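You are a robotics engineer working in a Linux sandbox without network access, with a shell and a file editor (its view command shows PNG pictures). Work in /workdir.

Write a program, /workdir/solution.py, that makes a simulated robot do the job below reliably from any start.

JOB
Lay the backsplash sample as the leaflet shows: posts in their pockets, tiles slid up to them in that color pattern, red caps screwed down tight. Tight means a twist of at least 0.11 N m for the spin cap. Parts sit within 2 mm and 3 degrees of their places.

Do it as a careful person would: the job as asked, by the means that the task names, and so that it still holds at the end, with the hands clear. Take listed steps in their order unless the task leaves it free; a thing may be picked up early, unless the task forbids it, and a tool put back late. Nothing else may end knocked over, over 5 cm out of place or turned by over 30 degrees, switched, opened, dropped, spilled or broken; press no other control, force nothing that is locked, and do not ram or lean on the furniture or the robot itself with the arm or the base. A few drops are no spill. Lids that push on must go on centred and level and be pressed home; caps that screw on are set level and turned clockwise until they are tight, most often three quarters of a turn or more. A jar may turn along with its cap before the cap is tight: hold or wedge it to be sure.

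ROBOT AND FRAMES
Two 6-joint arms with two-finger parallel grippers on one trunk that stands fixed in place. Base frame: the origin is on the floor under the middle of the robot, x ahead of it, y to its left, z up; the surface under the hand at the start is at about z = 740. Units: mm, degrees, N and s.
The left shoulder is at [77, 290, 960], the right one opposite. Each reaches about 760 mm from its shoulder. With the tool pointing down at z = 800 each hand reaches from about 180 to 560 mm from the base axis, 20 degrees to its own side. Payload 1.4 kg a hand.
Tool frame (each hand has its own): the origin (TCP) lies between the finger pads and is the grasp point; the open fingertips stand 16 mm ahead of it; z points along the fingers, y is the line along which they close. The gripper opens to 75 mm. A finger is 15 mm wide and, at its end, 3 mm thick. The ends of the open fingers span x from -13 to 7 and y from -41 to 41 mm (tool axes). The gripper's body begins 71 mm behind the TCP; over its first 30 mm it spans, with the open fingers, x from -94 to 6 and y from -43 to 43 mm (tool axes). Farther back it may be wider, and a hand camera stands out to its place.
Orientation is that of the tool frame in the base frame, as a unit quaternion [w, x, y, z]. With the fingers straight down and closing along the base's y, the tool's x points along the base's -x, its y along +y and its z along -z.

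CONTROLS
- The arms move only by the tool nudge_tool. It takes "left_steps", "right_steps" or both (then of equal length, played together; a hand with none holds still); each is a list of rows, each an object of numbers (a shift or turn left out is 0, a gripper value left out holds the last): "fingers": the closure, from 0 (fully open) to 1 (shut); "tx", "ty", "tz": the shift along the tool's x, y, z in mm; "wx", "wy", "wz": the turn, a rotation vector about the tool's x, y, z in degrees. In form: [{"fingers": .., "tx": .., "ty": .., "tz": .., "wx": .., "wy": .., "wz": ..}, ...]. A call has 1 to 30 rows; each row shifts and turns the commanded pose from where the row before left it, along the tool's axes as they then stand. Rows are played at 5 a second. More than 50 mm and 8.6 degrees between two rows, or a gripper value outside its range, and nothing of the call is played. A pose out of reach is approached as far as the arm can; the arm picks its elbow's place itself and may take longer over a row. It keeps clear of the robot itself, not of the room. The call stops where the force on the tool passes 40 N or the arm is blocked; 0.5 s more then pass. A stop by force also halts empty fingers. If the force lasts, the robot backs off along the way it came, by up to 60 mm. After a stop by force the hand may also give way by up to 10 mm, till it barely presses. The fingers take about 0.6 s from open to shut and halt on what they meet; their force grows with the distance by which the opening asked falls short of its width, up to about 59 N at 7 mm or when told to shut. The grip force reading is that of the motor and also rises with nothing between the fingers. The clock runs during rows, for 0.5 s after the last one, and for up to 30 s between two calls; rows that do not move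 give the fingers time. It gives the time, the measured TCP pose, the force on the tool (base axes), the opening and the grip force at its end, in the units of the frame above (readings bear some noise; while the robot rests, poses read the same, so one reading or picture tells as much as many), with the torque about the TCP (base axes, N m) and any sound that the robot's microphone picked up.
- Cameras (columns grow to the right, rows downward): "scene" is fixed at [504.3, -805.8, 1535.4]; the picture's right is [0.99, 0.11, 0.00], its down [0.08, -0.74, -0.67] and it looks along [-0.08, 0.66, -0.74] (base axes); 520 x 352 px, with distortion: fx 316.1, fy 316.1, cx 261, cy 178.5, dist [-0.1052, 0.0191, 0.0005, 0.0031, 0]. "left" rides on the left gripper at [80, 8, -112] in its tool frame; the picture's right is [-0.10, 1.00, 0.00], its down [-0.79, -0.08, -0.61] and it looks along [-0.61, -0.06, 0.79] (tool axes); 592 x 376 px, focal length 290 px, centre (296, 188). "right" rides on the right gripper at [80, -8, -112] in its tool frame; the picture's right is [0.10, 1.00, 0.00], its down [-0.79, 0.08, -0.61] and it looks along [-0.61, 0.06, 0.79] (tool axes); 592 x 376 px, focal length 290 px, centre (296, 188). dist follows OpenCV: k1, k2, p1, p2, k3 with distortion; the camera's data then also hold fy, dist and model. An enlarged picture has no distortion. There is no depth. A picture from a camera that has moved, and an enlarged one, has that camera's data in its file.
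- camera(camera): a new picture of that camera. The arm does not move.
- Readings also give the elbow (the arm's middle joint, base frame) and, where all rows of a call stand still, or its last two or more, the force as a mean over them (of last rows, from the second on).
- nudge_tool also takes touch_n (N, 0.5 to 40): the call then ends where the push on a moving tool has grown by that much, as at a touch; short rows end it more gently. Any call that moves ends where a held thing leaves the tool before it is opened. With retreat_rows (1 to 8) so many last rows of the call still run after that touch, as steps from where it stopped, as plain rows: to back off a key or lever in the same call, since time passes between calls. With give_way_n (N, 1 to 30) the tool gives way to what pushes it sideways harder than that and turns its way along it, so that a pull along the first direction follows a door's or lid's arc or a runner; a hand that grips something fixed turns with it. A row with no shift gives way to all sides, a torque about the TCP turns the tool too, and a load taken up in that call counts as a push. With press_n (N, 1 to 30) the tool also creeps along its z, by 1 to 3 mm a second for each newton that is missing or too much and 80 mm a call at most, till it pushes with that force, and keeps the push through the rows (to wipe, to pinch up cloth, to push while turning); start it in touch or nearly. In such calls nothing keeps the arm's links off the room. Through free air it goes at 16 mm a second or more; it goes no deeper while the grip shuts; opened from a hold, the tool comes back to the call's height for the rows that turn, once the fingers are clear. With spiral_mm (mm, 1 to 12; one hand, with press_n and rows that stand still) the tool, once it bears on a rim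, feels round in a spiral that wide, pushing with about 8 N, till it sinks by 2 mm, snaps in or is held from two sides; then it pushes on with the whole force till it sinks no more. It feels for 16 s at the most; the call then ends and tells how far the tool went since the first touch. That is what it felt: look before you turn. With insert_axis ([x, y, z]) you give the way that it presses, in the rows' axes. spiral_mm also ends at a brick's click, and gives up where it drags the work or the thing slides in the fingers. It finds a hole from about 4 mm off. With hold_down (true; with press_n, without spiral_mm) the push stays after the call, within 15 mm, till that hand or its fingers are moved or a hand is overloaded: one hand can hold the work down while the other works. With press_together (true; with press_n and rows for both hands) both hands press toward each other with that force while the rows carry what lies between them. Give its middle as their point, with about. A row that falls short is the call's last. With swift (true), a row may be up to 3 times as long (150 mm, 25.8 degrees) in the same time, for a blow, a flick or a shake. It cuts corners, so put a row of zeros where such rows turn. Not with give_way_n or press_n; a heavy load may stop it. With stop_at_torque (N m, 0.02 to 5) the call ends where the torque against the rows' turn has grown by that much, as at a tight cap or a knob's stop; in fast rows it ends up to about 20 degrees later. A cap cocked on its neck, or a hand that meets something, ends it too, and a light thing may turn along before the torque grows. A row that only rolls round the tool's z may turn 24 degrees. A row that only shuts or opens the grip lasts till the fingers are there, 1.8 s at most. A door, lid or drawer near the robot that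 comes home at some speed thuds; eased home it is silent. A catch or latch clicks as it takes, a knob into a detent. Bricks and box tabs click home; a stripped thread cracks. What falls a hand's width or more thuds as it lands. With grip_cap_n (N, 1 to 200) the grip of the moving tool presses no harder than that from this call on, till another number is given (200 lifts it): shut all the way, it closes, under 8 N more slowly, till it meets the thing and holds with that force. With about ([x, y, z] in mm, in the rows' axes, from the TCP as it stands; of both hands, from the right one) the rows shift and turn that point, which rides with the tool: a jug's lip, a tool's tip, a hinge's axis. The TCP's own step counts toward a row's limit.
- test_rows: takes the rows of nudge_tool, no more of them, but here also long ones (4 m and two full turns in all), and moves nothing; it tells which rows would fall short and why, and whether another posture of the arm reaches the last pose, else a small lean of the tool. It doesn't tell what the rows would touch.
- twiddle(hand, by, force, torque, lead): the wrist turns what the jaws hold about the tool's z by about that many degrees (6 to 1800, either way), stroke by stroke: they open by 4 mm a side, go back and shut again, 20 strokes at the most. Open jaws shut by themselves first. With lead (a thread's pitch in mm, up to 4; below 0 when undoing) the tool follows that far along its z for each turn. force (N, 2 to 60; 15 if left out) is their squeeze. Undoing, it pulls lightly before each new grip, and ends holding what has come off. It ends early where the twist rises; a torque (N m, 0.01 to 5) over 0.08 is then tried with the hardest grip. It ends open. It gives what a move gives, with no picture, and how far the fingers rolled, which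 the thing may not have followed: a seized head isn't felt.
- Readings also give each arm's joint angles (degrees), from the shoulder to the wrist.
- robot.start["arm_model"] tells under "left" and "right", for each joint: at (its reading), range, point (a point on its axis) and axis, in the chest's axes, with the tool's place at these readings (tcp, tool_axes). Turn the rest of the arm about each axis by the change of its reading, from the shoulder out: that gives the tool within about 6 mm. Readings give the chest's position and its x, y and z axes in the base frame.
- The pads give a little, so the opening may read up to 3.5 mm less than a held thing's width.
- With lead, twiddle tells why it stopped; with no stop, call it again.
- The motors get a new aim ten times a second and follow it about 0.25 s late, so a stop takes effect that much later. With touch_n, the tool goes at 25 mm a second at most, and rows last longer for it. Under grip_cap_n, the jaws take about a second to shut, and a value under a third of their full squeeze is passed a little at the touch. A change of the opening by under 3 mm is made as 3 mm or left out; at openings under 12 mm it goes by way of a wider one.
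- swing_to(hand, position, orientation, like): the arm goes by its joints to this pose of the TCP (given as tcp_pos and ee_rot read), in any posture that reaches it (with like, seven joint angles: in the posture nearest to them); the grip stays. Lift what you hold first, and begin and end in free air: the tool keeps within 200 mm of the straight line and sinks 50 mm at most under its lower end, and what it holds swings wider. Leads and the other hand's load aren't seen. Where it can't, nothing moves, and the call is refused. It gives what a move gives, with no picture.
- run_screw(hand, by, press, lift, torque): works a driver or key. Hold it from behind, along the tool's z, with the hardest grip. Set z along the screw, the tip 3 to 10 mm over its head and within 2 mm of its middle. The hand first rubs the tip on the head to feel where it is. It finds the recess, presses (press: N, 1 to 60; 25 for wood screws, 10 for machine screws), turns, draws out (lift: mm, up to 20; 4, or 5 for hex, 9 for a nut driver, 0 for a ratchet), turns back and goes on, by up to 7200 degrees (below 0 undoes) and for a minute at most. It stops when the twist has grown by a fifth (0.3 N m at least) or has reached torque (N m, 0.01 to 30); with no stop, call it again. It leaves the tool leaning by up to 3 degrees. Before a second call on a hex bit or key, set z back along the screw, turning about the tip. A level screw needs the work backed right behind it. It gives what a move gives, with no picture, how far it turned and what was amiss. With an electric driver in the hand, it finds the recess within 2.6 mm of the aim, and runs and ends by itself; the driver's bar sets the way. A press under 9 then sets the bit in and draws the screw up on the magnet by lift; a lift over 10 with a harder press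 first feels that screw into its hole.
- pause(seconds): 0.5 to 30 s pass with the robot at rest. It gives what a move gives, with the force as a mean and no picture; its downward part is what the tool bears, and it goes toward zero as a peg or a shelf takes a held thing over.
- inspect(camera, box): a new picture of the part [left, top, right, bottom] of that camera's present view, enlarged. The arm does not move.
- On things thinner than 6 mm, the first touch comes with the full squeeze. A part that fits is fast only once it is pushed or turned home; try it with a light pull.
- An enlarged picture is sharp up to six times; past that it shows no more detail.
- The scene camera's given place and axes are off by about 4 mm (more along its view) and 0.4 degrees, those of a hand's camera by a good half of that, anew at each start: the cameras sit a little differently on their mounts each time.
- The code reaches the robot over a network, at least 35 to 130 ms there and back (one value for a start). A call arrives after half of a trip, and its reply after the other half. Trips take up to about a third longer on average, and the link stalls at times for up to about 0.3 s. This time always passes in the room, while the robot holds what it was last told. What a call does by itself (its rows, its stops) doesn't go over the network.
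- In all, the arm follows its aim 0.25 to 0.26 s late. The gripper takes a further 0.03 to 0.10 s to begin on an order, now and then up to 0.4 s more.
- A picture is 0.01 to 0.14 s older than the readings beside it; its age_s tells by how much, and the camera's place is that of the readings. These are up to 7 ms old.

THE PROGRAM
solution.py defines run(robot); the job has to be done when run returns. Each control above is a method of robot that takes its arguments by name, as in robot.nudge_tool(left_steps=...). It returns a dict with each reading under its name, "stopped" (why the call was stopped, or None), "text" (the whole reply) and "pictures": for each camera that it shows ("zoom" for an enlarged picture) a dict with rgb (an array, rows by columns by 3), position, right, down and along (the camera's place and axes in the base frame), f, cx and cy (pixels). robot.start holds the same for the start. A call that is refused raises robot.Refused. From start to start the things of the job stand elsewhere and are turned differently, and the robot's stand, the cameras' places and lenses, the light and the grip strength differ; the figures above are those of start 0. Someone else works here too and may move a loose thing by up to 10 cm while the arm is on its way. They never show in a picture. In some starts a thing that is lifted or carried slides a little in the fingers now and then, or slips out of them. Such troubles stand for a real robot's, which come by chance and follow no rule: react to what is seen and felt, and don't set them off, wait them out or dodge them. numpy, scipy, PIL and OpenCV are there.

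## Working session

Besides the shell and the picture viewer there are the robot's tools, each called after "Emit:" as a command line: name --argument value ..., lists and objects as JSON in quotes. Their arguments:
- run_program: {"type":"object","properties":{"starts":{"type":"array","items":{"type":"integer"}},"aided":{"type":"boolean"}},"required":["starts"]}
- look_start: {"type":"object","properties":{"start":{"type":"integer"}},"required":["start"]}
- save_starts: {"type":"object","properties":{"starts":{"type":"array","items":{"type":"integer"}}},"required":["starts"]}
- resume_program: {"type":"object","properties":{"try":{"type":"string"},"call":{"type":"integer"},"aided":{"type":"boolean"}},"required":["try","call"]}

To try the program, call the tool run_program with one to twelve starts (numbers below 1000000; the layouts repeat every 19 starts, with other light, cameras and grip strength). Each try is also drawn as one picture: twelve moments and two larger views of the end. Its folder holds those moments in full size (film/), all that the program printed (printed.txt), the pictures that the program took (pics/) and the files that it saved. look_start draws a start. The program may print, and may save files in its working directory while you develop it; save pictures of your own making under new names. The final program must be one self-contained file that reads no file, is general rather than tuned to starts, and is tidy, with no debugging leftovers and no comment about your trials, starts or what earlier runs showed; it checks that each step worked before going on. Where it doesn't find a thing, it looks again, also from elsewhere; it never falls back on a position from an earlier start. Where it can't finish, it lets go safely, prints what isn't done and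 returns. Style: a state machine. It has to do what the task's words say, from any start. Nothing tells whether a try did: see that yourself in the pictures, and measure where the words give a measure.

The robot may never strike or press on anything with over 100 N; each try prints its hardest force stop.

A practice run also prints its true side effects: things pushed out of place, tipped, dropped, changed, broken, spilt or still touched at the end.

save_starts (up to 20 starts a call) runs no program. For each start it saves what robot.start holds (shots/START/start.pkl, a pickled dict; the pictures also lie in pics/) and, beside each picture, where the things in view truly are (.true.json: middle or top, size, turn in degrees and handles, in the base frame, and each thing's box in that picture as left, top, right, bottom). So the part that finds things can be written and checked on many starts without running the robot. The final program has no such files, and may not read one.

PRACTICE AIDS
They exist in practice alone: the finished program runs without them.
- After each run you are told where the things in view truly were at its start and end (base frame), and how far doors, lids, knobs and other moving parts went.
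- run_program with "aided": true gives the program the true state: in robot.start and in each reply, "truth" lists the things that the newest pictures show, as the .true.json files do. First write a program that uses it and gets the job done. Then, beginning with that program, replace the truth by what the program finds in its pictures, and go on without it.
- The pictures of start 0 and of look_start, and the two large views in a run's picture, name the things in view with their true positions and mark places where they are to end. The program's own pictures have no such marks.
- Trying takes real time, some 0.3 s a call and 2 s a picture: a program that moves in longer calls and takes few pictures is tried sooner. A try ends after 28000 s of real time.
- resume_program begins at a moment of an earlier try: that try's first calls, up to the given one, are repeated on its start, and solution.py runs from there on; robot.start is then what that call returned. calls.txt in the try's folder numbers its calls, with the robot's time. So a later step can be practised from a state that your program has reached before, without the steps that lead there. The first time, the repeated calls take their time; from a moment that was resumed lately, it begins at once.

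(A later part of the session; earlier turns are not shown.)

```bash
cd /workdir && cat build.sh && wc -l parts/* && cat parts/f_job.py
```

```text
#!/bin/bash
# ./build.sh [final]
cd /workdir; cat parts/a_geom.py parts/b_shapes.py parts/c_vision.py parts/d_robot.py parts/e_plan.py parts/f_job.py > solution.py
if [ "$1" != final ]; then cat parts/z_dev.py "$@" >> solution.py; fi
python3 -m py_compile solution.py
  178 parts/a_geom.py
  122 parts/b_shapes.py
  329 parts/c_vision.py
  283 parts/d_robot.py
  411 parts/e_plan.py
  625 parts/f_job.py
  139 parts/z_dev.py
 2087 total


# ---------------------------------------------------------------- the job

CRUISE, LOOKOUT = 836., 960.
VIEWPOINTS = [
    ('left', 290, 40, 0, 10), ('left', 260, 220, 0, 12), ('left', 260, 400, 0, 12),
    ('right', 260, -540, 0, 12), ('right', 260, -360, 0, 12), ('right', 290, -170, 0, 10),
    ('right', 430, -150, 0, -3), ('right', 430, -450, 0, -3), ('right', 330, -430, -70, 8), ('right', 350, -250, 70, 8),
    ('left', 350, 200, -70, 8), ('left', 420, 100, 0, -3), ('left', 430, 300, 0, -3), ('left', 330, 300, 70, 8),
]
FIRST_ROUND = 6
PATIENCE, DOUBTFUL = 16, 3
TIGHT, IDLE_TWIST, BEARING = 0.22, 0.09, 5.
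SHIFTED, MENDS = 1.2, 2


class State(Enum):
    SURVEY = auto()
    PLAN = auto()
    APPROACH = auto()
    DRAW_NEARER = auto()
    STAND_UP = auto()
    GRASP = auto()
    PUT = auto()
    PUT_BACK = auto()
    CHECK = auto()
    SLIDE = auto()
    SCREW = auto()
    REVIEW = auto()
    MEND = auto()
    RECOVER = auto()
    FINISH = auto()


@dataclass
class Spinner:
    """An arm that can turn the cap at this point, clockwise from the first yaw to the last.

    While it holds the cap it bears down on it, so that the post is never drawn out of its pocket.
    """
    arm: Arm
    grip: np.ndarray
    first: float
    last: float
    point: np.ndarray

    def at(self, yaw, depth):
        return flat(*self.point - depth * UP, yaw) @ self.grip

    def take(self, yaw, depth=0.):
        manner = handling('cap')
        self.arm.reach(self.at(yaw, depth), 1.5, 10)
        self.arm.grip(manner.force, self.at(yaw, depth + BEARING))
        if abs(self.arm.gap - manner.width) > 3:
            raise Setback(f'the fingers closed to {self.arm.gap} mm on the cap')

    def roll(self, start, end, depth=0.):
        """Turns the hand about the cap's axis, and gives the twist that it meets."""
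        yaws = np.linspace(start, end, int(np.ceil(abs(end - start) / 7.5)) + 1)[1:]
        self.arm.glide([self.at(yaw, depth) for yaw in yaws], 24)
        return self.arm.reply[self.arm.hand + '_moment'][2]

    def let_go(self):
        self.arm.release(handling('cap').opening)


class Job:
    """The state machine: each state is the method of its name, and gives the next one."""

    def __init__(self, robot):
        self.robot, self.calibration = robot, Calibration()
        self.arms = [Arm(robot, hand, self.calibration) for hand in SIDE]
        self.arm, self.parked = self.arms[0], {self.arms[1]}
        self.sightings, self.vacated, self.placed, self.done = [], [], {}, set()
        self.route = self.held = self.grip = self.origin = self.focus = None
        self.tries, self.fumbles, self.doubts, self.shifted = 0, 0, DOUBTFUL, []
        self.slides, self.misfits, self.mends = Counter(), Counter(), Counter()

    def run(self):
        state = State.SURVEY
        while state:
            try:
                state = getattr(self, state.name.lower())()
            except (Setback, self.robot.Refused) as trouble:
                print(f'Setback in {state.name}: {trouble}.')
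                self.tries += 1
                state = State.RECOVER if self.tries < PATIENCE else State.FINISH

    # -- what is known

    @property
    def board(self):
        return self.calibration.board

    def on_board(self, but=None):
        return [Thing(slot.kind, self.board @ pose) for slot, pose in self.placed.items() if slot != but]

    def loose(self):
        """The sightings that are believed: the best borne out, as many as are needed, and none inside another."""
        room = Counter(slot.kind for slot in SLOTS if slot not in self.placed)
        kept = []
        for thing in sorted(self.sightings, key=lambda t: -t.credit / 4 ** (len(t.failures) + (not t.clear))):
            if room[thing.kind] > 0 and not any(thing.overlaps(other) for other in kept):
                kept.append(thing)
                room[thing.kind] -= 1
        return kept

    def others(self, thing=None):
        return [other for other in self.loose() if other is not thing] + self.on_board()

    def open_slots(self):
        stage = next((stage for stage in STAGES if not self.done.issuperset(stage)), [])
        return [slot for slot in stage if slot not in self.done]

    def missing(self, clearly=False):
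        """The things of the kinds needed next that have not been seen, or not clearly."""
        kinds = {slot.kind for slot in self.open_slots() if slot not in self.placed}
        needed = Counter(slot.kind for slot in SLOTS if slot.kind in kinds and slot not in self.placed)
        return needed - Counter(thing.kind for thing in self.loose() if thing.clear or not clearly)

    def forget(self, thing):
        self.sightings = [other for other in self.sightings if not other.overlaps(thing)]

    # -- looking

    def note(self, view, within=np.inf):
        """Notes the loose things that a picture shows, and gives those sightings."""
        fresh = []
        for kind, result in find_parts(view, {slot.kind for slot in SLOTS if slot not in self.placed}, self.board):
            clear = result.good(0.88, 1.3 * sum(SHAPES[kind].size))
            thing = Thing(kind, as_it_rests(kind, result.pose), result.support ** 4 * result.length, clear)
            hidden = any(thing.overlaps(other) and (other.kind == 'cap' or thing.pose[2, 3] < other.pose[2, 3] + 5)
                         for other in self.on_board())
            if result.support < 0.8 or hidden or apart(result.pose, view.camera) > within:
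                continue
            known = next((t for t in self.sightings if t.kind == kind and apart(t.pose, thing.pose) < 28), None)
            if known is None:
                self.sightings.append(thing)
            else:
                known.pose = thing.pose if within < np.inf or thing.credit > known.credit / 2 else known.pose
                known.credit, known.clear = known.credit + thing.credit, known.clear or clear
            fresh.append(known or thing)
        return fresh

    def track(self, thing, spread, covers=(), also=(), support=0.65):
        """Measures a thing in an enlarged picture, near its pose or these others. Gives None where it is at none."""
        shape, guesses = SHAPES[thing.kind], [thing.pose, *also]
        view = self.arm.zoom(np.concatenate([Thing(thing.kind, guess).corners for guess in guesses]), 8.)
        mask = view.hidden(solids_of(covers))
        fits = [fit(shape, view, guess, spread, reaches, mask)
                for guess in guesses for reaches in ((2.5, 1.5, 1), (4, 2.5, 1.5, 1), (8, 6, 4, 2.5, 1.5, 1))]
        fits = [result for result in fits if result.good(support, 0.4 * sum(shape.size))]
        return max(fits, key=lambda result: result.merit).pose if fits else None

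    def locate_board(self, also=()):
        """The board's pose as the hand at work sees it from where it is."""
        view, shape = self.arm.look(), SHAPES['board']
        mask = view.hidden(solids_of(self.others() + list(also)))
        result = fit(shape, view, self.board, (6, 6, 6, 2, 2, 2), (8, 4, 2, 1), mask)
        if result.support < 0.8:
            wide = fit(shape, view, self.board, (12, 12, 8, 2, 2, 3), (18, 12, 8, 4, 2, 1), mask)
            result = wide if wide.support > max(result.support + 0.15, 0.88) else result
        if result.good(0.7, 200):
            self.doubts = 0 if self.calibration.correct(view, result, 45) else self.doubts + 1
        if self.doubts >= DOUBTFUL or 0 < result.support < 0.45:
            self.doubts = DOUBTFUL
            raise Setback('the board is not where it was')
        return fit(shape, view, self.board, (3, 3, 3, 0.7, 0.7, 0.5), (3, 1.5, 1), mask).pose

    def measure(self, slot, also=(), across=False):
        """Looks at the thing in a slot, as last known or at these poses. Gives its pose on the board, or None."""
        for height in (62., 90.):
            thing = Thing(slot.kind, self.board @ self.placed[slot])
            arm, gap, T = find_vantage(self.arms, self.arm, thing, height, across)
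            self.use(arm).travel(T, T[2, 3], gap)
            board = self.locate_board()
            tall = [other for other in self.on_board(but=slot) if other.kind in ('post', 'cap') and slot.row]
            thing.pose = board @ self.placed[slot]
            pose = self.track(thing, (3, 4, 2, 3, 3, 3), tall, [board @ other for other in also], 0.75)
            if pose is not None:
                return inv(board) @ pose
        return None

    def in_hand(self):
        """Measures how the held thing sits between the fingers."""
        arm, thing = self.arm, self.held
        thing.pose = arm.pose @ inv(self.grip)
        spread = (4, 2, 3, 0.6, 3, 1.5) if thing.kind.endswith('tile') else (4, 4, 4, 4, 4, 4)
        pose = self.track(thing, spread) if abs(arm.gap - thing.manner.width) < 5 else None
        if pose is None:
            raise Setback(f'the {thing.kind} is not in the hand as it was taken')
        thing.pose, self.grip = pose, inv(pose) @ arm.pose

    def grounded(self, tile):
        """A tile's pose on the board, moved along the line of sight, which is least sure, to the board's level."""
        eye = apply(inv(self.board) @ self.arm.pose, self.arm.mount[:3, 3])
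        top = apply(tile, TILE_HEIGHT * UP)
        return shift(*along_sight(eye, top, TILE_HEIGHT) - top) @ tile

    def standoff(self, slot):
        """How far a laid tile stands off its place, away from the posts. A doubtful one is seen from a second side."""
        offsets = []
        for across in (False, True):
            pose = self.measure(slot, [shift(y=3 * slot.row) @ slot.home], across)
            if pose is not None:
                offsets.append(slot.row * self.grounded(pose)[1, 3] - ROW_HOME)
            if offsets and offsets[0] < SHIFTED / 2:
                break
        return np.mean(offsets) if offsets else 0.

    # -- moving

    def use(self, arm):
        """Takes this arm for the work, with the other one out of its way."""
        for other in self.arms:
            if other is not arm:
                self.park(other)
        self.arm = arm
        self.parked.discard(arm)
        return arm

    def park(self, arm):
        if arm not in self.parked:
            self.arm, side = arm, SIDE[arm.hand]
            arm.travel(tool_pose((270, 460 * side, LOOKOUT - 20), 20 * side), 880.)
            self.parked.add(arm)

    def seize(self, thing):
        """Shuts the fingers on a thing that is between them."""
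        arm = self.arm
        arm.grip(thing.manner.force)
        if abs(arm.gap - thing.manner.width) > 4:
            raise Setback(f'the fingers closed to {arm.gap} mm on the {thing.kind}')
        self.held, self.grip, self.origin, self.fumbles = thing, inv(thing.pose) @ arm.pose, thing.pose, 0
        self.forget(thing)

    def let_down(self, pose):
        """Lets the held thing go, to lie loose at this pose, and lifts the hand off it."""
        arm, thing = self.arm, self.held
        arm.release(thing.manner.release)
        self.held = None
        self.sightings.append(Thing(thing.kind, pose, thing.credit))
        arm.rise(arm.pose[2, 3] + 30)

    def shove(self, face, length, obstacles, relocate):
        """Pushes a tile's face with the fingertips. relocate gives the face as it is seen from just above it."""
        arm, gap, touch = find_shove(self.arms, self.arm, face, length, obstacles)
        touch = inv(face) @ touch
        self.use(arm).travel(arm.raised(face @ shift(-10) @ touch, (face @ touch)[2, 3] + 20), CRUISE - 15, gap)
        face = relocate()
        arm.reach(face @ shift(-10, 0, 12) @ touch, 3.)
        arm.reach(face @ shift(-10) @ touch, 1.5, 6)
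        for lift in (0., 2., 4., 6.):  # Fingertips that drag on the board stay behind, and are lifted.
            goal = face @ shift(length, 0, lift) @ touch
            arm.glide([goal], 6)
            if arm.miss(goal)[:3] @ face[:3, 0] < 8.5 or arm.reply[arm.hand + '_wrist_force'][2] < 2:
                break
        arm.glide([face @ shift(length - 16, 0, lift + 3) @ touch], 8)
        arm.rise(arm.pose[2, 3] + 35)

    def push_for(self, slot):
        """The face, the length and the obstacles of the push that slides a tile up to the posts."""
        y = self.placed[slot][1, 3]
        face = flat(slot.x, y + slot.row * TILE_WIDTH / 2, 0, -90 * slot.row)
        return self.board @ face, abs(y) - ROW_HOME + 10, points_of(self.loose() + self.on_board(but=slot))

    def push_home(self, slot):
        face, length, obstacles = self.push_for(slot)
        on_board = inv(self.board) @ face
        self.shove(face, length, obstacles, lambda: self.locate_board() @ on_board)
        self.placed[slot] = slot.home
        self.slides[slot] += 1

    def over_cap(self, slot):
        """Brings a hand over a cap that is on its post, and lines it up."""
        centre = flat(*apply(self.board, slot.home[:3, 3] + 5 * UP), 0)
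        arm, grip, first, last = find_strokes(self.arms, self.arm, centre)
        hover = flat(*apply(self.board, (slot.x, 0, self.placed[slot][2, 3] + 24)), first) @ grip
        self.use(arm).travel(hover, CRUISE, handling('cap').opening)
        pose = self.track(Thing('cap', self.locate_board() @ self.placed[slot]), (3, 3, 2, 2, 2, 3))
        if pose is None:
            raise Setback('the cap is not on its post')
        return Spinner(arm, grip, first, last, pose[:3, 3])

    # -- the states

    def survey(self):
        """Looks over the table until the board and the things that are needed next are known."""
        first = not self.sightings and not self.placed
        thorough = first or any(thing.failures for thing in self.loose())
        viewpoints = list(VIEWPOINTS)
        if self.focus is not None:
            x, y = self.focus[:2, 3]
            viewpoints.sort(key=lambda v: np.hypot(v[1] + 100 - x, v[2] - y))
        views = []
        for number, (hand, x, y, yaw, pitch) in enumerate(viewpoints, 1):
            arm = self.use(next(arm for arm in self.arms if arm.hand == hand))
            if not arm.mount_known:
                arm.find_mount(arm.first_view)
            arm.travel(tool_pose((x, y, LOOKOUT), yaw, pitch), 900., 0. if arm.mount_known else FULL_GAP)
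            views.append(arm.look())
            if not arm.mount_known:
                arm.find_mount(views[-1])
            if first or self.doubts >= DOUBTFUL:
                laid = solids_of(Thing(slot.kind, pose) for slot, pose in self.placed.items())
                result = find_board(views[-1], laid, self.board)
< truncated lines 322-335 >
... print('Not found:', ', '.join(self.missing()) if self.calibration.knows_board else 'the board')
        return State.FINISH

    def plan(self):
        """Chooses the next slot in the leaflet's order, the thing for it, and the way there."""
        slots = self.open_slots()
        self.tries += 1
        if not slots or self.tries > PATIENCE:
            return State.FINISH
        if self.missing() or self.doubts >= DOUBTFUL:
            return State.SURVEY
        for slot in slots:
            if slot in self.placed:
                self.route = Route(0., None, slot)
                return State.CHECK
        turn_of = lambda thing: (apart(thing.pose, self.board) > 220, thing.pose[0, 3])
        things = sorted(self.loose(), key=turn_of)
        for thing in things:
            if thing.toppled and thing.kind == slots[0].kind:
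                self.route = Route(0., thing, slots[0])
                return State.APPROACH
        if slots[0].row:
            pairings = [[(next(thing for thing in things if thing.kind == slot.kind), slot) for slot in slots]]
        else:
            alike = [thing for thing in things if thing.kind == slots[0].kind]
            pairings = [list(zip(order, slots)) for order in itertools.permutations(alike)]
        plans = [[find_route(self.arms, thing, slot, self.board, self.others(thing), self.vacated)
                  for thing, slot in pairing] for pairing in pairings]
        routes = [route for route in min(plans, key=lambda plan: sum(min(route.cost, 99) for route in plan))
                  if route.cost < np.inf]
        if not routes:
            for route in plans[0]:
                self.forget(route.thing)
            raise Setback(f'there is no way to bring a {slots[0].kind} to its place')
        self.route = min(routes, key=lambda route: turn_of(route.thing))
        return State.APPROACH

    def approach(self):
        """Goes over the chosen thing and sees whether it is still there."""
        route, thing = self.route, self.route.thing
        if route.arm is None:
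            arm, gap, T = find_vantage(self.arms, self.arm, thing, CRUISE - thing.pose[2, 3])
        else:
            arm, gap = route.arm, thing.manner.opening
            T = arm.raised(best_take(arm, thing, route.grip, points_of(self.others(thing)))[1] @ route.grip, CRUISE)
        self.use(arm).travel(T, CRUISE, gap)
        before, was_toppled, view = thing.pose, thing.toppled, arm.look()
        if thing not in self.note(view, 280.):
            result = refine(thing.kind, view, before, thing.corners[:, 2].min())
            if not result.good(0.68, 0.5 * sum(SHAPES[thing.kind].size)):
                print(f'No {thing.kind} is where it was seen.')
                self.sightings.remove(thing)
                self.focus = before
                return State.PLAN
            thing.pose = as_it_rests(thing.kind, result.pose)
        if thing.toppled or was_toppled:
            return State.STAND_UP if thing.toppled else State.PLAN
        if tilt_of(before) > 6 and apart(thing.pose, before) < 8:
            thing.pose = before
        turned = 0. if thing.kind == 'cap' else abs(wrap(yaw_of(thing.pose) - yaw_of(before), 180))
        if apart(thing.pose, before) > 22 or turned > 12:
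            return State.PLAN
        if thing.kind == 'cap':
            thing.pose = thing.pose @ turn(z=yaw_of(before) - yaw_of(thing.pose))
        return State.DRAW_NEARER if route.draw else State.GRASP

    def draw_nearer(self):
        """Slides a tile that is out of reach along its rails toward the robot."""
        tile, length = self.route.thing, self.route.draw

        def relocate():
            pose = self.track(tile, (5, 5, 4, 1.5, 1.5, 4))
            if pose is None:
                raise Setback(f'the {tile.kind} is not where it was seen')
            tile.pose = pose
            return shift(z=-2) @ toward_robot(tile)

        self.shove(toward_robot(tile), length + 1, points_of(self.others(tile)), relocate)
        self.forget(tile)
        self.sightings.append(Thing(tile.kind, shift(*toward_robot(tile)[:3, 0] * length) @ tile.pose, tile.credit))
        return State.PLAN

    def stand_up(self):
        """Takes a toppled cap by its flange, swings it toward upright and lets it down on the board's margin."""
        cap = self.route.thing
        arm, take, leave = find_swing(self.arms, cap, self.board, self.others(cap))
        self.use(arm).travel(arm.raised(take, take[2, 3] + 28), CRUISE, cap.manner.opening)
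        pose = self.track(cap, (5, 5, 5, 8, 8, 1))
        if pose is None:
            raise Setback('the cap is not where it was seen')
        take, cap.pose = shift(*pose[:3, 3] - cap.pose[:3, 3]) @ take, pose
        arm.reach(shift(z=16) @ take, 2.5)
        arm.reach(take, 1., 8)
        self.seize(cap)
        arm.travel(arm.raised(leave, leave[2, 3] + 15), CRUISE)
        arm.reach(leave, 1., 6)
        self.let_down(levelled(leave @ inv(self.grip), BOARD_TOP))
        return State.PLAN

    def grasp(self):
        """Lines the hand up with the chosen thing from close by, comes down along the thing's axis and grips it."""
        arm, thing, grip = self.arm, self.route.thing, self.route.grip
        tile = thing.kind.endswith('tile')
        for _ in range(4):
            cost, before = best_take(arm, thing, grip, points_of(self.others(thing)), 0.2)
            if cost == np.inf:
                return State.PLAN
            thing.pose = before
            hover = arm.raised(before @ shift(z=24 if tile else 28) @ grip, TABLE)
            if norm(arm.miss(hover)[3:]) > 60:
                arm.travel(hover, CRUISE)
            arm.reach(hover, 2.5)
            pose = self.track(thing, (5, 5, 4, 7, 7, 6), support=0.86 if thing.kind == 'post' else 0.65)
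            if pose is None:
                raise Setback(f'the {thing.kind} is not where it was seen')
            thing.pose = pose if tile or tilt_of(pose) > 6 else levelled(pose, pose[2, 3])
            if apart(thing.pose, before) < 5 and tilt_of(inv(before) @ thing.pose) < 5:
                break
        if not tile:
            arm.reach(thing.pose @ shift(z=20) @ grip, 2., 8)
        arm.reach(thing.pose @ grip, 1., 8)
        self.seize(thing)
        if tile:
            self.vacated.append(thing.pose[:3, 3])
        return State.PUT

    def put(self):
        """Carries the held thing to its slot, or to the board's margin, and lets it go there."""
        arm, thing, route = self.arm, self.held, self.route
        obstacles = points_of([other for other in self.others() if thing.kind != 'cap' or other.kind != 'post'])
        way = best_put(arm, thing.kind, self.grip, self.board, route.ways, obstacles, 0.4)[1]
        if way is None:
            raise Setback(f'the {thing.kind} cannot be put down in this grip')
        hover = self.board @ way[0] @ self.grip
        arm.travel(arm.raised(hover, hover[2, 3] + 22), CRUISE)
        for attempt in range(5):
            self.in_hand()
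            board = self.locate_board([thing])
            miss = twist(inv(board @ way[0]) @ thing.pose)
            if attempt and norm(miss[:2]) < 1.5 and abs(miss[2]) < 2.5 and norm(miss[3:]) < 1.5:
                break
            arm.reach(board @ way[0] @ self.grip, 0.9, 8)
        arm.glide([board @ pose @ self.grip for pose in way[1:]], 3)
        if route.aside:
            self.let_down(levelled(arm.pose @ inv(self.grip), BOARD_TOP))
            return State.PLAN
        if thing.kind == 'cap':
            self.feel_for_stem(board @ way[-1])
        arm.release(thing.manner.release)
        slot, self.held = route.slot, None
        height = THREAD_START if slot.kind == 'cap' else slot.home[2, 3]
        self.placed[slot] = shift(slot.x, abs(slot.row) * way[-1][1, 3], height)
        arm.rise(arm.pose[2, 3] + 30)
        return State.CHECK

    def put_back(self):
        """Sets the held thing down where it was taken."""
        arm, resting = self.arm, self.origin @ self.grip
        arm.travel(arm.raised(resting, resting[2, 3] + 20), CRUISE)
        arm.glide([shift(z=-3) @ resting], 4)
        self.let_down(self.origin)
        return State.PLAN

    def feel_for_stem(self, pressed):
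        """Circles with a cap that has landed on the stem's tip, until it slides down."""
        arm = self.arm
        for radius in (3., 5., 7., None):
            if (arm.pose @ inv(self.grip))[2, 3] < pressed[2, 3] + 15:
                return
            if radius:
                arm.glide([pressed @ shift(*point) @ self.grip for point in circle(radius, 8, 10)] + [pressed @ self.grip],
                          6)
        raise Setback('the cap does not go over the stem')

    def check(self):
        """Sees whether the thing that was let go sits in its slot; if not, it counts as loose again."""
        slot = self.route.slot
        at_entry = bool(slot.row) and not self.slides[slot]
        lane = [shift(slot.x, slot.row * y) for y in np.linspace(ROW_HOME, ROW_ENTRY, 4) if slot.row]
        lane += [shift(x) @ self.placed[slot] for x in (-16, -8, 8, 16) if at_entry]
        pose = self.measure(slot, lane, across=at_entry)
        if pose is not None:
            self.placed[slot] = self.grounded(pose) if slot.row else pose
            (dx, dy), dz = self.placed[slot][:2, 3] - slot.home[:2, 3], pose[2, 3] - slot.home[2, 3]
            yaw, tilt = abs(wrap(yaw_of(pose), 180)), tilt_of(pose)
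            if slot.kind == 'cap' and np.hypot(dx, dy) < 5 and dz < 14:
                return State.SCREW
            if slot.kind == 'post' and max(abs(dx), abs(dy)) < 2 and dz < 1.6 and tilt < 3 and yaw < 3:
                return self.tick(slot)
            if slot.row and yaw < 3 and tilt < 6 and abs(dx) + max(dz, 0) < (min(3 + self.misfits[slot], 6) if at_entry else 7):
                return self.tick(slot) if slot.row * dy < 0.7 + 0.5 * min(self.slides[slot], 6) else State.SLIDE
            self.sightings.append(Thing(slot.kind, self.board @ pose, 1e4))
        self.focus = self.board @ self.placed.pop(slot)
        self.slides[slot], self.misfits[slot] = 0, self.misfits[slot] + 1
        if self.misfits[slot] % 2 == 0:
            self.doubts = DOUBTFUL
        print(f'The {slot} does not sit as it should.')
        return State.PLAN

    def tick(self, slot):
        print(f'The {slot} is in place.')
        self.done.add(slot)
        self.tries = 0
        return State.PLAN

    def slide(self):
        """Pushes a tile along its lane up to the posts."""
        self.tries += 1
        if self.tries > PATIENCE:
            return State.FINISH
        self.push_home(self.route.slot)
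        return State.CHECK

    def screw(self):
        """Turns a cap down stroke by stroke until the twist shows that it is tight."""
        slot = self.route.slot
        spinner = self.over_cap(slot)
        to_go = max(self.placed[slot][2, 3] - TILE_HEIGHT, 0) / THREAD_PITCH * 360
        turned, depth, tight, free = 0., 0., False, [IDLE_TWIST]
        while not tight and turned < to_go + 720:
            yaw = spinner.first
            if turned:
                spinner.roll(spinner.last, yaw, depth)
            spinner.take(yaw, depth)
            while yaw > spinner.last and not tight:
                step = min(yaw - spinner.last, 60 if turned + 60 < to_go - 300 else 15)
                moment = spinner.roll(yaw, yaw - step, depth + BEARING)
                yaw, turned = yaw - step, turned + step
                depth = min(turned, to_go) / 360 * THREAD_PITCH
                tight = moment > TIGHT + min(np.median(free), IDLE_TWIST)
                free.append(moment)
            spinner.let_go()
        self.arm.rise(self.arm.pose[2, 3] + 30)
        self.placed[slot] = slot.home
        pose = self.measure(slot, [shift(z=4.5) @ slot.home, shift(z=9) @ slot.home])
        if tight and pose is not None and pose[2, 3] < TILE_HEIGHT + 3.8:
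            return State.REVIEW
        raise Setback('the cap is not down tight')

    def review(self):
        """Sees whether turning a cap has shifted any of the tiles that it alone holds."""
        cap = self.route.slot
        holders = lambda tile: [slot for slot in self.done | {cap} if slot.kind == 'cap' and abs(slot.x - tile.x) < 100]
        self.shifted = []
        for tile in (slot for slot in SLOTS if slot.row and holders(slot) == [cap]):
            standoff = self.standoff(tile)
            self.placed[tile] = shift(y=tile.row * standoff) @ tile.home
            if standoff > SHIFTED + 0.2 * self.mends[tile]:
                print(f'The {tile} stands {standoff:.1f} mm off.')
                self.shifted += [tile] * (self.mends[tile] < MENDS)
        return State.MEND if self.shifted else self.tick(cap)

    def mend(self):
        """Eases a cap off and slides the shifted tiles back; the cap is then tightened anew."""
        self.mends.update(self.shifted)
        for tile in self.shifted:
            find_shove(self.arms, self.arm, *self.push_for(tile))
        spinner = self.over_cap(self.route.slot)
        start = max(spinner.first - 75, spinner.last)
        spinner.roll(spinner.first, start, -24)
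        spinner.take(start)
        spinner.roll(start, spinner.first, BEARING)
        spinner.let_go()
        self.arm.rise(self.arm.pose[2, 3] + 30)
        for tile in self.shifted:
            self.push_home(tile)
        return State.CHECK

    def recover(self):
        """Frees the hand, finds out what it still holds, and takes the work up again."""
        arm = self.arm
        arm.play([], rest=3)
        wanted = self.route.thing if self.route and self.route.thing in self.sightings else None
        if wanted:
            wanted.failures.append(arm.pose)
        lost = self.held and abs(arm.gap - self.held.manner.width) > 5
        if lost:
            print(f'The {self.held.kind} has left the hand.')
            self.held, self.focus = None, arm.pose
        if not self.held and arm.gap > 4:
            arm.release(min(arm.gap + 10, FULL_GAP))
        arm.rise(CRUISE)
        self.fumbles += 1
        if self.held:
            return State.PUT if self.fumbles < 3 and self.doubts < DOUBTFUL and not self.held.toppled else State.PUT_BACK
        if wanted and len(wanted.failures) % 2 == 0:
            self.focus = wanted.pose
            return State.SURVEY
        return State.SURVEY if lost else State.PLAN

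    def finish(self):
        """Lets go of what is held, clears the hands and tells what is not done."""
        try:
            if self.held:
                self.put_back()
            for arm in (self.arm, *self.arms):
                self.park(arm)
        except (Setback, self.robot.Refused) as trouble:
            print(f'The hands may not be clear: {trouble}.')
        left = [str(slot) for slot in SLOTS if slot not in self.done]
        print('Not done: ' + ', '.join(left) + '.' if left else 'The sample is laid and both caps are tight.')


def run(robot):
    Job(robot).run()
```

```bash
cd /workdir && cat parts/e_plan.py
```

```text
# ---------------------------------------------------------------- what goes where, and by which grip

ROW_HOME, ROW_ENTRY = 26.4, 48.4
THREAD_START, THREAD_PITCH = 17., 3.
MARGIN = 80.
MARGIN_SPOTS = [(x, side) for x in (-130, -70, 0, 70, 130) for side in (-1, 1)]


@dataclass(frozen=True)
class Slot:
    """A place on the board, whose label lies at -y. Row 1 is the rear row and row -1 the front one."""
    kind: str
    x: float
    row: int = 0

    @property
    def home(self):
        return shift(self.x, self.row * ROW_HOME, {'post': -POCKET_DEPTH, 'cap': TILE_HEIGHT}.get(self.kind, 0.))

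    def __str__(self):
        return f"{('', 'rear ', 'front ')[self.row]}{('middle', 'right', 'left')[int(np.sign(self.x))]} {self.kind}"


STAGES = [
    [Slot('post', -PITCH), Slot('post', PITCH)],
    [Slot('green long tile', -PITCH, 1), Slot('white long tile', PITCH, 1)],
    [Slot('white half tile', -1.5 * PITCH, -1), Slot('green long tile', 0., -1), Slot('blue half tile', 1.5 * PITCH, -1)],
    [Slot('cap', -PITCH), Slot('cap', PITCH)],
]
SLOTS = [slot for stage in STAGES for slot in stage]


@dataclass(frozen=True)
class Handling:
    """The fingers' gaps before, in and after a grip, its force, and the turns that leave the thing looking the same."""
    opening: float
    width: float
    release: float
    force: float
    spins: tuple


def handling(kind):
    if kind == 'post':
        return Handling(32., 9.5, 28., 35., (0, 180))
    if kind == 'cap':
        return Handling(44., 26.5, 44., 24., tuple(range(0, 360, 45)))
    if kind == 'flange':
        return Handling(54., 36.5, 56., 20., ())
    return Handling(62., 49., 59., 40., (0, 180))


@lru_cache(None)
def surface(kind):
    """Points that cover the tops of a thing's solids."""
    points = []
    for solid in SHAPES[kind].solids:
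        low, high = solid.min(0), solid.max(0)
        axes = [np.linspace(low[k], high[k], int((high[k] - low[k]) / 3) + 2) for k in (0, 1)]
        points += [(x, y, high[2]) for x in axes[0] for y in axes[1] if np.hypot(x, y) <= norm(solid[:, :2]).max() + 0.1]
    return np.array(points)


@dataclass(eq=False)
class Thing:
    """A thing as it is known.

    Credit tells how well the pictures bear it out, and clear whether one of them showed most of its outline.
    Failures are the tool's poses at tries that went wrong.
    """
    kind: str
    pose: np.ndarray
    credit: float = np.inf
    clear: bool = True
    failures: list = field(default_factory=list)

    @property
    def toppled(self):
        return tilt_of(self.pose) > 55

    @property
    def manner(self):
        return handling('flange' if self.toppled else self.kind)

    @property
    def solids(self):
        return [apply(self.pose, solid) for solid in SHAPES[self.kind].solids]

    @property
    def corners(self):
        return np.concatenate(self.solids)

    @property
    def points(self):
        return apply(self.pose, surface(self.kind))

    def failures_like(self, T):
        return sum(norm(twist(inv(T) @ failure)[3:]) < 25 for failure in self.failures)

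    def overlaps(self, other):
        def within(a, b):
            x, y, z = abs(apply(inv(a.pose), b.pose[:3, 3]))
            return x < SHAPES[a.kind].size[0] / 2 + 8 and y < SHAPES[a.kind].size[1] / 2 + 8 and z < 25
        return within(self, other) or within(other, self)


def as_it_rests(kind, pose):
    """A pose from a wide picture, which tells the tilt of a standing post or cap too poorly to go by."""
    return pose if kind.endswith('tile') or Thing(kind, pose).toppled else levelled(pose, pose[2, 3])


def solids_of(things):
    return [solid for thing in things for solid in thing.solids]


def points_of(things):
    return np.concatenate([thing.points for thing in things] + [np.zeros((0, 3))])


@lru_cache(None)
def gripper_hulls(gap):
    camera = block(50, 56, -150, -100) + (90, 0, 0)
    pieces = gripper_solids(gap) + [camera]
    return [ConvexHull(piece).equations for piece in pieces], np.concatenate(pieces[-2:])


def crowding(T, gap, obstacles):
    """A cost for the gripper at T coming close to these points, or to the table with its body."""
    hulls, body = gripper_hulls(gap)
    if apply(T, body)[:, 2].min() < BOARD_TOP + 18:
        return np.inf
    near = apply(inv(T), obstacles[norm(obstacles - T[:3, 3]) < 170])
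    if not len(near):
        return 0.
    room = min((near @ planes[:, :3].T + planes[:, 3]).max(1).min() for planes in hulls)
    return max(4 - room, 0.) if room > 0 else np.inf


def strain(arm, T, comfort=1.):
    """A cost for the arm's posture at T. It jumps where the room to the nearest limit is less than the comfort asked."""
    q = arm.joints_for(T, 2.)
    if q is None:
        return np.inf
    room = min((np.minimum(q - JOINT_LOW, JOINT_HIGH - q).min() - 2) / 4, (q[2] - 27) / 11,
               (apart(T @ arm.mount, frame(p=arm_root(arm.hand))) - 90) / 40,
               (room_from_stand(forward(arm.hand, q)) - 3 - arm.caution) / 7)
    if room < 0.15:
        return np.inf
    cost = max(55 - q[2], 0) / 12 + max(abs(q[5]) - 85, 0) / 20 + max(abs(q[4]) - 40, 0) / 20
    return cost + (room < comfort) * (10 + 20 * (comfort - room))


def fingertips(gap):
    """Points along the edges of the fingers' lowest parts, in the tool frame."""
    pieces = gripper_solids(gap)[0:4:2]
    return np.concatenate([piece[:4] + s * (piece[4:] - piece[:4]) for piece in pieces for s in np.linspace(0, 0.6, 17)])


def cap_grip(pitch):
    return tool_pose((0, 0, 23 - min(pitch, 0) / 10), 0, pitch) @ shift(1.5, 0, -6)


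@lru_cache(None)
def grips(kind):
    """The poses of the tool, in a thing's frame, in which it can be held, each with a cost."""
    if kind == 'cap':
        return [(cap_grip(pitch), abs(pitch) / 12) for pitch in (0, -10, -18, -25, 12, 22)]
    if kind == 'post':
        return [(tool_pose((0, 0, 31), yaw, pitch) @ shift(3, 0, 0), abs(pitch) / 12)
                for yaw in range(0, 180, 15) for pitch in (0, -10, -18, -25, 12, 22)]
    offsets = (10, 28, 45, -12, -30, -45) if 'long' in kind else (0, 15, -15)
    found = []
    for pitch, offset in itertools.product((0, 9, 17, 24, -10, -18), offsets):
        tips = apply(tool_pose((0, 0, 0), 0, pitch), fingertips(TILE_WIDTH))
        lift = 1.5 - tips[:, 2].min()
        middle = tips[tips[:, 2] + lift < TILE_HEIGHT, 0].mean()
        found.append((tool_pose((-offset - middle, 0, lift), 0, pitch), abs(pitch) / 15 + abs(offset - offsets[0]) / 35))
    return found


def ways_in(slot):
    """Paths into a slot, as a thing's poses on the board from hovering to resting, each with a cost.

    Posts and tiles go in tilted and short of their places, and are then pushed up to the pocket's corner or the rib.
    """
    if slot.kind == 'cap':
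        return [([shift(slot.x, 0, 36), shift(slot.x, 0, 9)], 0.)]
    ways = []
    if slot.kind == 'post':
        for i, j in itertools.product((-1, 1), repeat=2):
            corner = (i * FOOT[0] / 2, j * FOOT[1] / 2, 0)
            ways.append(([shift(slot.x + i * d, j * d, z) @ about(corner, turn(-j * tilt, i * tilt, 0))
                          for d, z, tilt in ((-2.5, 4, 5), (-2.5, -5.5, 5), (11, -5.5, 5), (10, -7.5, 0))], 0.))
        return ways
    half = SHAPES[slot.kind].size[0] / 2
    slope = 5. if 'long' in slot.kind else 9.
    leads = [-np.sign(slot.x)] if slot.x else (-1, 1)
    for lead, lean, nearer in itertools.product(leads, range(-15, 16, 3), (0, 8)):
        corner = (lead * half, -np.sign(lean) * TILE_WIDTH / 2, 0)
        steps = ((-5, 8, slope), (-5, -6, slope), (8, -6, slope), (6, -3.5, 0), (2, -2.5, 0))
        ways.append(([shift(slot.x + lead * d, slot.row * (ROW_ENTRY - nearer), z)
                      @ about(corner, turn(y=lead * tilt) @ turn(x=lean)) for d, z, tilt in steps], abs(lean) / 2 + nearer))
    return ways


def ways_aside(kind, spot):
    """The path to a spot on the board's free margin, where a thing can change hands."""
    x, side = spot
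    place = shift(x, side * (MARGIN + 10)) if kind.endswith('tile') else flat(x, side * MARGIN, 0, 90)
    return [([shift(z=8) @ place, shift(z=-3) @ place], abs(x) / 200)]


def screened(arm, T, thing):
    """Whether the robot's stand hides some of a thing from the camera, with the tool hovering over T."""
    x, _, z = apply(T, arm.mount[:3, 3]) + 28 * UP
    return x + (thing.pose[0, 3] - 30 - x) * (z - STAND_TOP) / (z - thing.pose[2, 3]) < STAND_FRONT


def best_take(arm, thing, grip, obstacles, comfort=1.):
    """The cost of taking a thing by a grip, and the best of the thing's like poses for it."""
    manner = handling(thing.kind)
    options = []
    for spin in manner.spins:
        pose = thing.pose @ turn(z=spin)
        T = pose @ grip
        cost = strain(arm, T, comfort) + 6 * thing.failures_like(T)
        if cost < np.inf:
            cost += crowding(T, manner.opening, obstacles) + 20 * screened(arm, T, thing)
        options.append((cost, pose))
    return min(options, key=lambda option: option[0])


def best_put(arm, kind, grip, board, ways, obstacles, comfort=1.):
    """The cost of putting a held thing down on one of these ways, and the best of them."""
    manner = handling(kind)
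    best = (np.inf, None)
    for (way, cost), spin in itertools.product(sorted(ways, key=lambda w: w[1]), manner.spins):
        hovering, resting = (board @ pose @ turn(z=spin) @ grip for pose in (way[0], way[-1]))
        if cost < best[0]:
            cost += max(strain(arm, hovering, comfort), strain(arm, resting, comfort))
        if cost < best[0]:
            cost += crowding(shift(z=3) @ resting, manner.release, obstacles)
        if cost < best[0]:
            best = (cost, [pose @ turn(z=spin) for pose in way])
    return best


@dataclass
class Route:
    """The next move of a thing on its way to a slot: along one of these ways, or drawn nearer by so many mm."""
    cost: float
    thing: Thing
    slot: Slot
    arm: Arm = None
    grip: np.ndarray = None
    ways: list = None
    aside: bool = False
    draw: float = 0.


def toward_robot(tile):
    """A frame at the foot of a tile's far side, with x along the way to the robot."""
    spin = -90 if tile.pose[0, 1] > 0 else 90
    return levelled(tile.pose, tile.pose[2, 3]) @ turn(z=spin) @ shift(-TILE_WIDTH / 2)


def find_route(arms, thing, slot, board, others, vacated):
    """The cheapest way to bring a thing to its slot: directly, by the margin, or after drawing it nearer.

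    A tile is only drawn as far as other tiles have lain, which shows that the rails go on.
    """
    kind = thing.kind
    obstacles = points_of(others)
    options = [(arm, grip, cost) for arm in arms for grip, cost in grips(kind)]
    entry = ways_in(slot)
    beside = points_of([other for other in others if kind != 'cap' or other.kind != 'post'])

    def takes(item):
        return np.array([cost + best_take(arm, item, grip, obstacles)[0] for arm, grip, cost in options])

    def puts(ways, points):
        return np.array([best_put(arm, kind, grip, board, ways, points)[0] for arm, grip, _ in options])

    finish = puts(entry, beside)
    legs = [(finish, entry)]
    if (takes(thing) + finish).min() > 4:
        for spot in MARGIN_SPOTS:
            ways = ways_aside(kind, spot)
            resting = Thing(kind, board @ shift(z=3) @ ways[0][0][-1])
            if apart(resting.pose, thing.pose) > 25 and not any(resting.overlaps(other) for other in others):
                legs.append((puts(ways, obstacles) + 5 + (takes(resting) + finish).min(), ways))

    def cheapest(item):
        start = takes(item)
        totals, ways = min(((start + costs, ways) for costs, ways in legs), key=lambda leg: leg[0].min())
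        return Route(totals.min(), thing, slot, *options[totals.argmin()][:2], ways, ways is not entry)

    routes = [cheapest(thing)]
    if kind.endswith('tile') and routes[0].cost > 4 and apart(thing.pose, board) > 220:
        face = toward_robot(thing)
        rails = max([x for x, y, _ in apply(inv(face), np.reshape(vacated, (-1, 3))) if abs(y) < 35 and x < 220] + [25.])
        for length in np.arange(15., min(rails, 110), 15.):
            moved = Thing(kind, shift(*face[:3, 0] * length) @ thing.pose)
            if len(obstacles) and norm(obstacles[:, None, :2] - moved.points[None, ::2, :2]).min() < 10:
                break
            routes.append(Route(cheapest(moved).cost + 3 + length / 40, thing, slot, draw=length))
    return min(routes, key=lambda route: route.cost)


def find_shove(arms, at_work, face, length, obstacles):
    """An arm, a gap and the tool's pose at first touch, to push an upright face along the x axis of its frame."""
    best = (np.inf, None)
    for yaw, pitch, side in itertools.product((0, 90, 180, 270), (0, 12, 22, -12, -22, -32), range(-40, 41, 8)):
        gap = 0. if yaw % 180 else 30.
        if (gap and side) or np.hypot(pitch, side) > 43:
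            continue
        T = tool_pose((0, 0, 0), yaw, pitch, side)
        tips = apply(T, fingertips(gap))
        tips[:, 2] -= (lift := tips[:, 2].min() - max(2.5 - np.hypot(pitch, side) / 15, 0.5))
        low = tips[tips[:, 2] < TILE_HEIGHT]
        overhang = low[:, 0].max() - low[low[:, 2] < 4, 0].max()
        touch = face @ shift(-low[:, 0].max(), -low[:, 1].mean(), -lift) @ T
        way = face[:3, 0]
        for arm in arms:
            cost = (abs(pitch) + abs(side)) / 14 + overhang / 2 + gap / 60 + 2 * (arm is not at_work)
            for T in (shift(*-11 * way) @ touch, shift(*length * way) @ touch):
                cost += strain(arm, T, 0.4) if cost < best[0] else 0
                cost += crowding(T, gap, obstacles) if cost < best[0] else 0
            if cost < best[0]:
                best = (cost, (arm, gap, touch))
    if best[1] is None:
        raise Setback('neither arm can push the tile')
    return best[1]


def find_strokes(arms, at_work, centre):
    """An arm, a grip, and the yaws between which it can turn a cap that stands here."""
    best = (np.inf, None)
    for arm, (grip, cost) in itertools.product(arms, grips('cap')):
        yaws = np.arange(-200, 201, 10)
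        costs = np.array([strain(arm, centre @ turn(z=yaw) @ grip, 1.4) for yaw in yaws])
        for span in (6, 9, 12, 18):
            for first in range(len(yaws) - span):
                total = cost + costs[first:first + span + 1].max() + 36 / span + 1.5 * (arm is not at_work)
                if total < best[0]:
                    best = (total, (arm, grip, yaws[first + span], yaws[first]))
    if best[1] is None:
        raise Setback('neither arm can turn the cap')
    return best[1]


def flange_grip(middle, yaw, lean, facing):
    """The tool's pose with the fingertips on either side of a flange's middle, leaning toward this yaw."""
    return flat(*middle, yaw) @ turn(y=lean) @ tool_pose((0, 0, 0), facing) @ shift(0.5, 0, -11)


def find_swing(arms, cap, board, others):
    """An arm, and the tool's poses to take a toppled cap by its flange and to let it go over the board's margin.

    Between the two the hand swings over so far that the cap falls onto its flange or, failing that, onto its side,
    where it can be taken again.
    """
    obstacles, gap, tilt = points_of(others), cap.manner.opening, tilt_of(cap.pose)
    yaws = range(0, 360, 30)
    headings = yaws if tilt > 165 else [np.degrees(np.arctan2(cap.pose[1, 2], cap.pose[0, 2]))]
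    spots = [board @ shift(x, side * MARGIN) for x, side in MARGIN_SPOTS]
    spots = [spot[:3, 3] for spot in spots if not any(Thing('cap', spot).overlaps(other) for other in others)]
    best = (np.inf, None)
    for arm, facing, lean in itertools.product(arms, (0, 180), (37, 30, 22, 12, 0)):
        takes = [flange_grip(apply(cap.pose, 1.3 * UP), heading, lean, facing) for heading in headings]
        costs = [strain(arm, T, 0.4) + crowding(T, gap, obstacles) + 6 * cap.failures_like(T) for T in takes]
        for back, spot, yaw in itertools.product((41, 35, 28), spots, yaws):
            left = tilt - lean - back
            cost = min(costs) + (lean + back) / 40 + max(left - 32, 0) / 3
            if cost < best[0]:
                height = 3.5 - Thing('cap', turn(y=left)).corners[:, 2].min()
                leave = flange_grip(spot + height * UP, yaw, -back, facing)
                cost += strain(arm, leave, 0.4)
            if cost < best[0] and left > 44:
                cost += strain(arm, flange_grip(spot + FLANGE_RADIUS * UP, yaw, 30, facing), 0.4)
            if cost < best[0]:
                cost += crowding(leave, gap, obstacles)
            if cost < best[0]:
                best = (cost, (arm, takes[np.argmin(costs)], leave))
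    if best[1] is None:
        raise Setback('neither arm can stand the cap up')
    return best[1]


def find_vantage(arms, at_work, thing, height, across=False):
    """An arm, a gap and a pose of the tool, this far above a thing, from which the camera sees its outline.

    A view across the thing's length shows best where its ends lie.
    """
    outline = thing.points[abs(surface(thing.kind)[:, :2] / np.array(SHAPES[thing.kind].size)).max(1) > 0.47]
    best = (np.inf, None)
    for arm, gap in itertools.product(arms, (0., FULL_GAP)):
        for yaw, pitch, back in itertools.product(range(0, 360, 30), (0, -15), (-10, 35, 70, 110, 160)):
            T = levelled(thing.pose, thing.pose[2, 3]) @ turn(z=yaw) @ tool_pose((-back, 0, height), 0, pitch)
            cost = back / 100 - pitch / 40 + 3 * (arm is not at_work) + across * abs(wrap(yaw - 90, 180)) / 12
            if cost < best[0]:
                cost += strain(arm, T, 0.4)
            if cost < best[0]:
                cost += 8 * (1 - arm.in_sight(T, gap, outline).mean()) + abs(arm.joints_for(T) - arm.q).max() / 100
            if cost < best[0]:
                best = (cost, (arm, gap, T))
    if best[1] is None:
        raise Setback(f'neither hand can look at the {thing.kind}')
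    return best[1]
```

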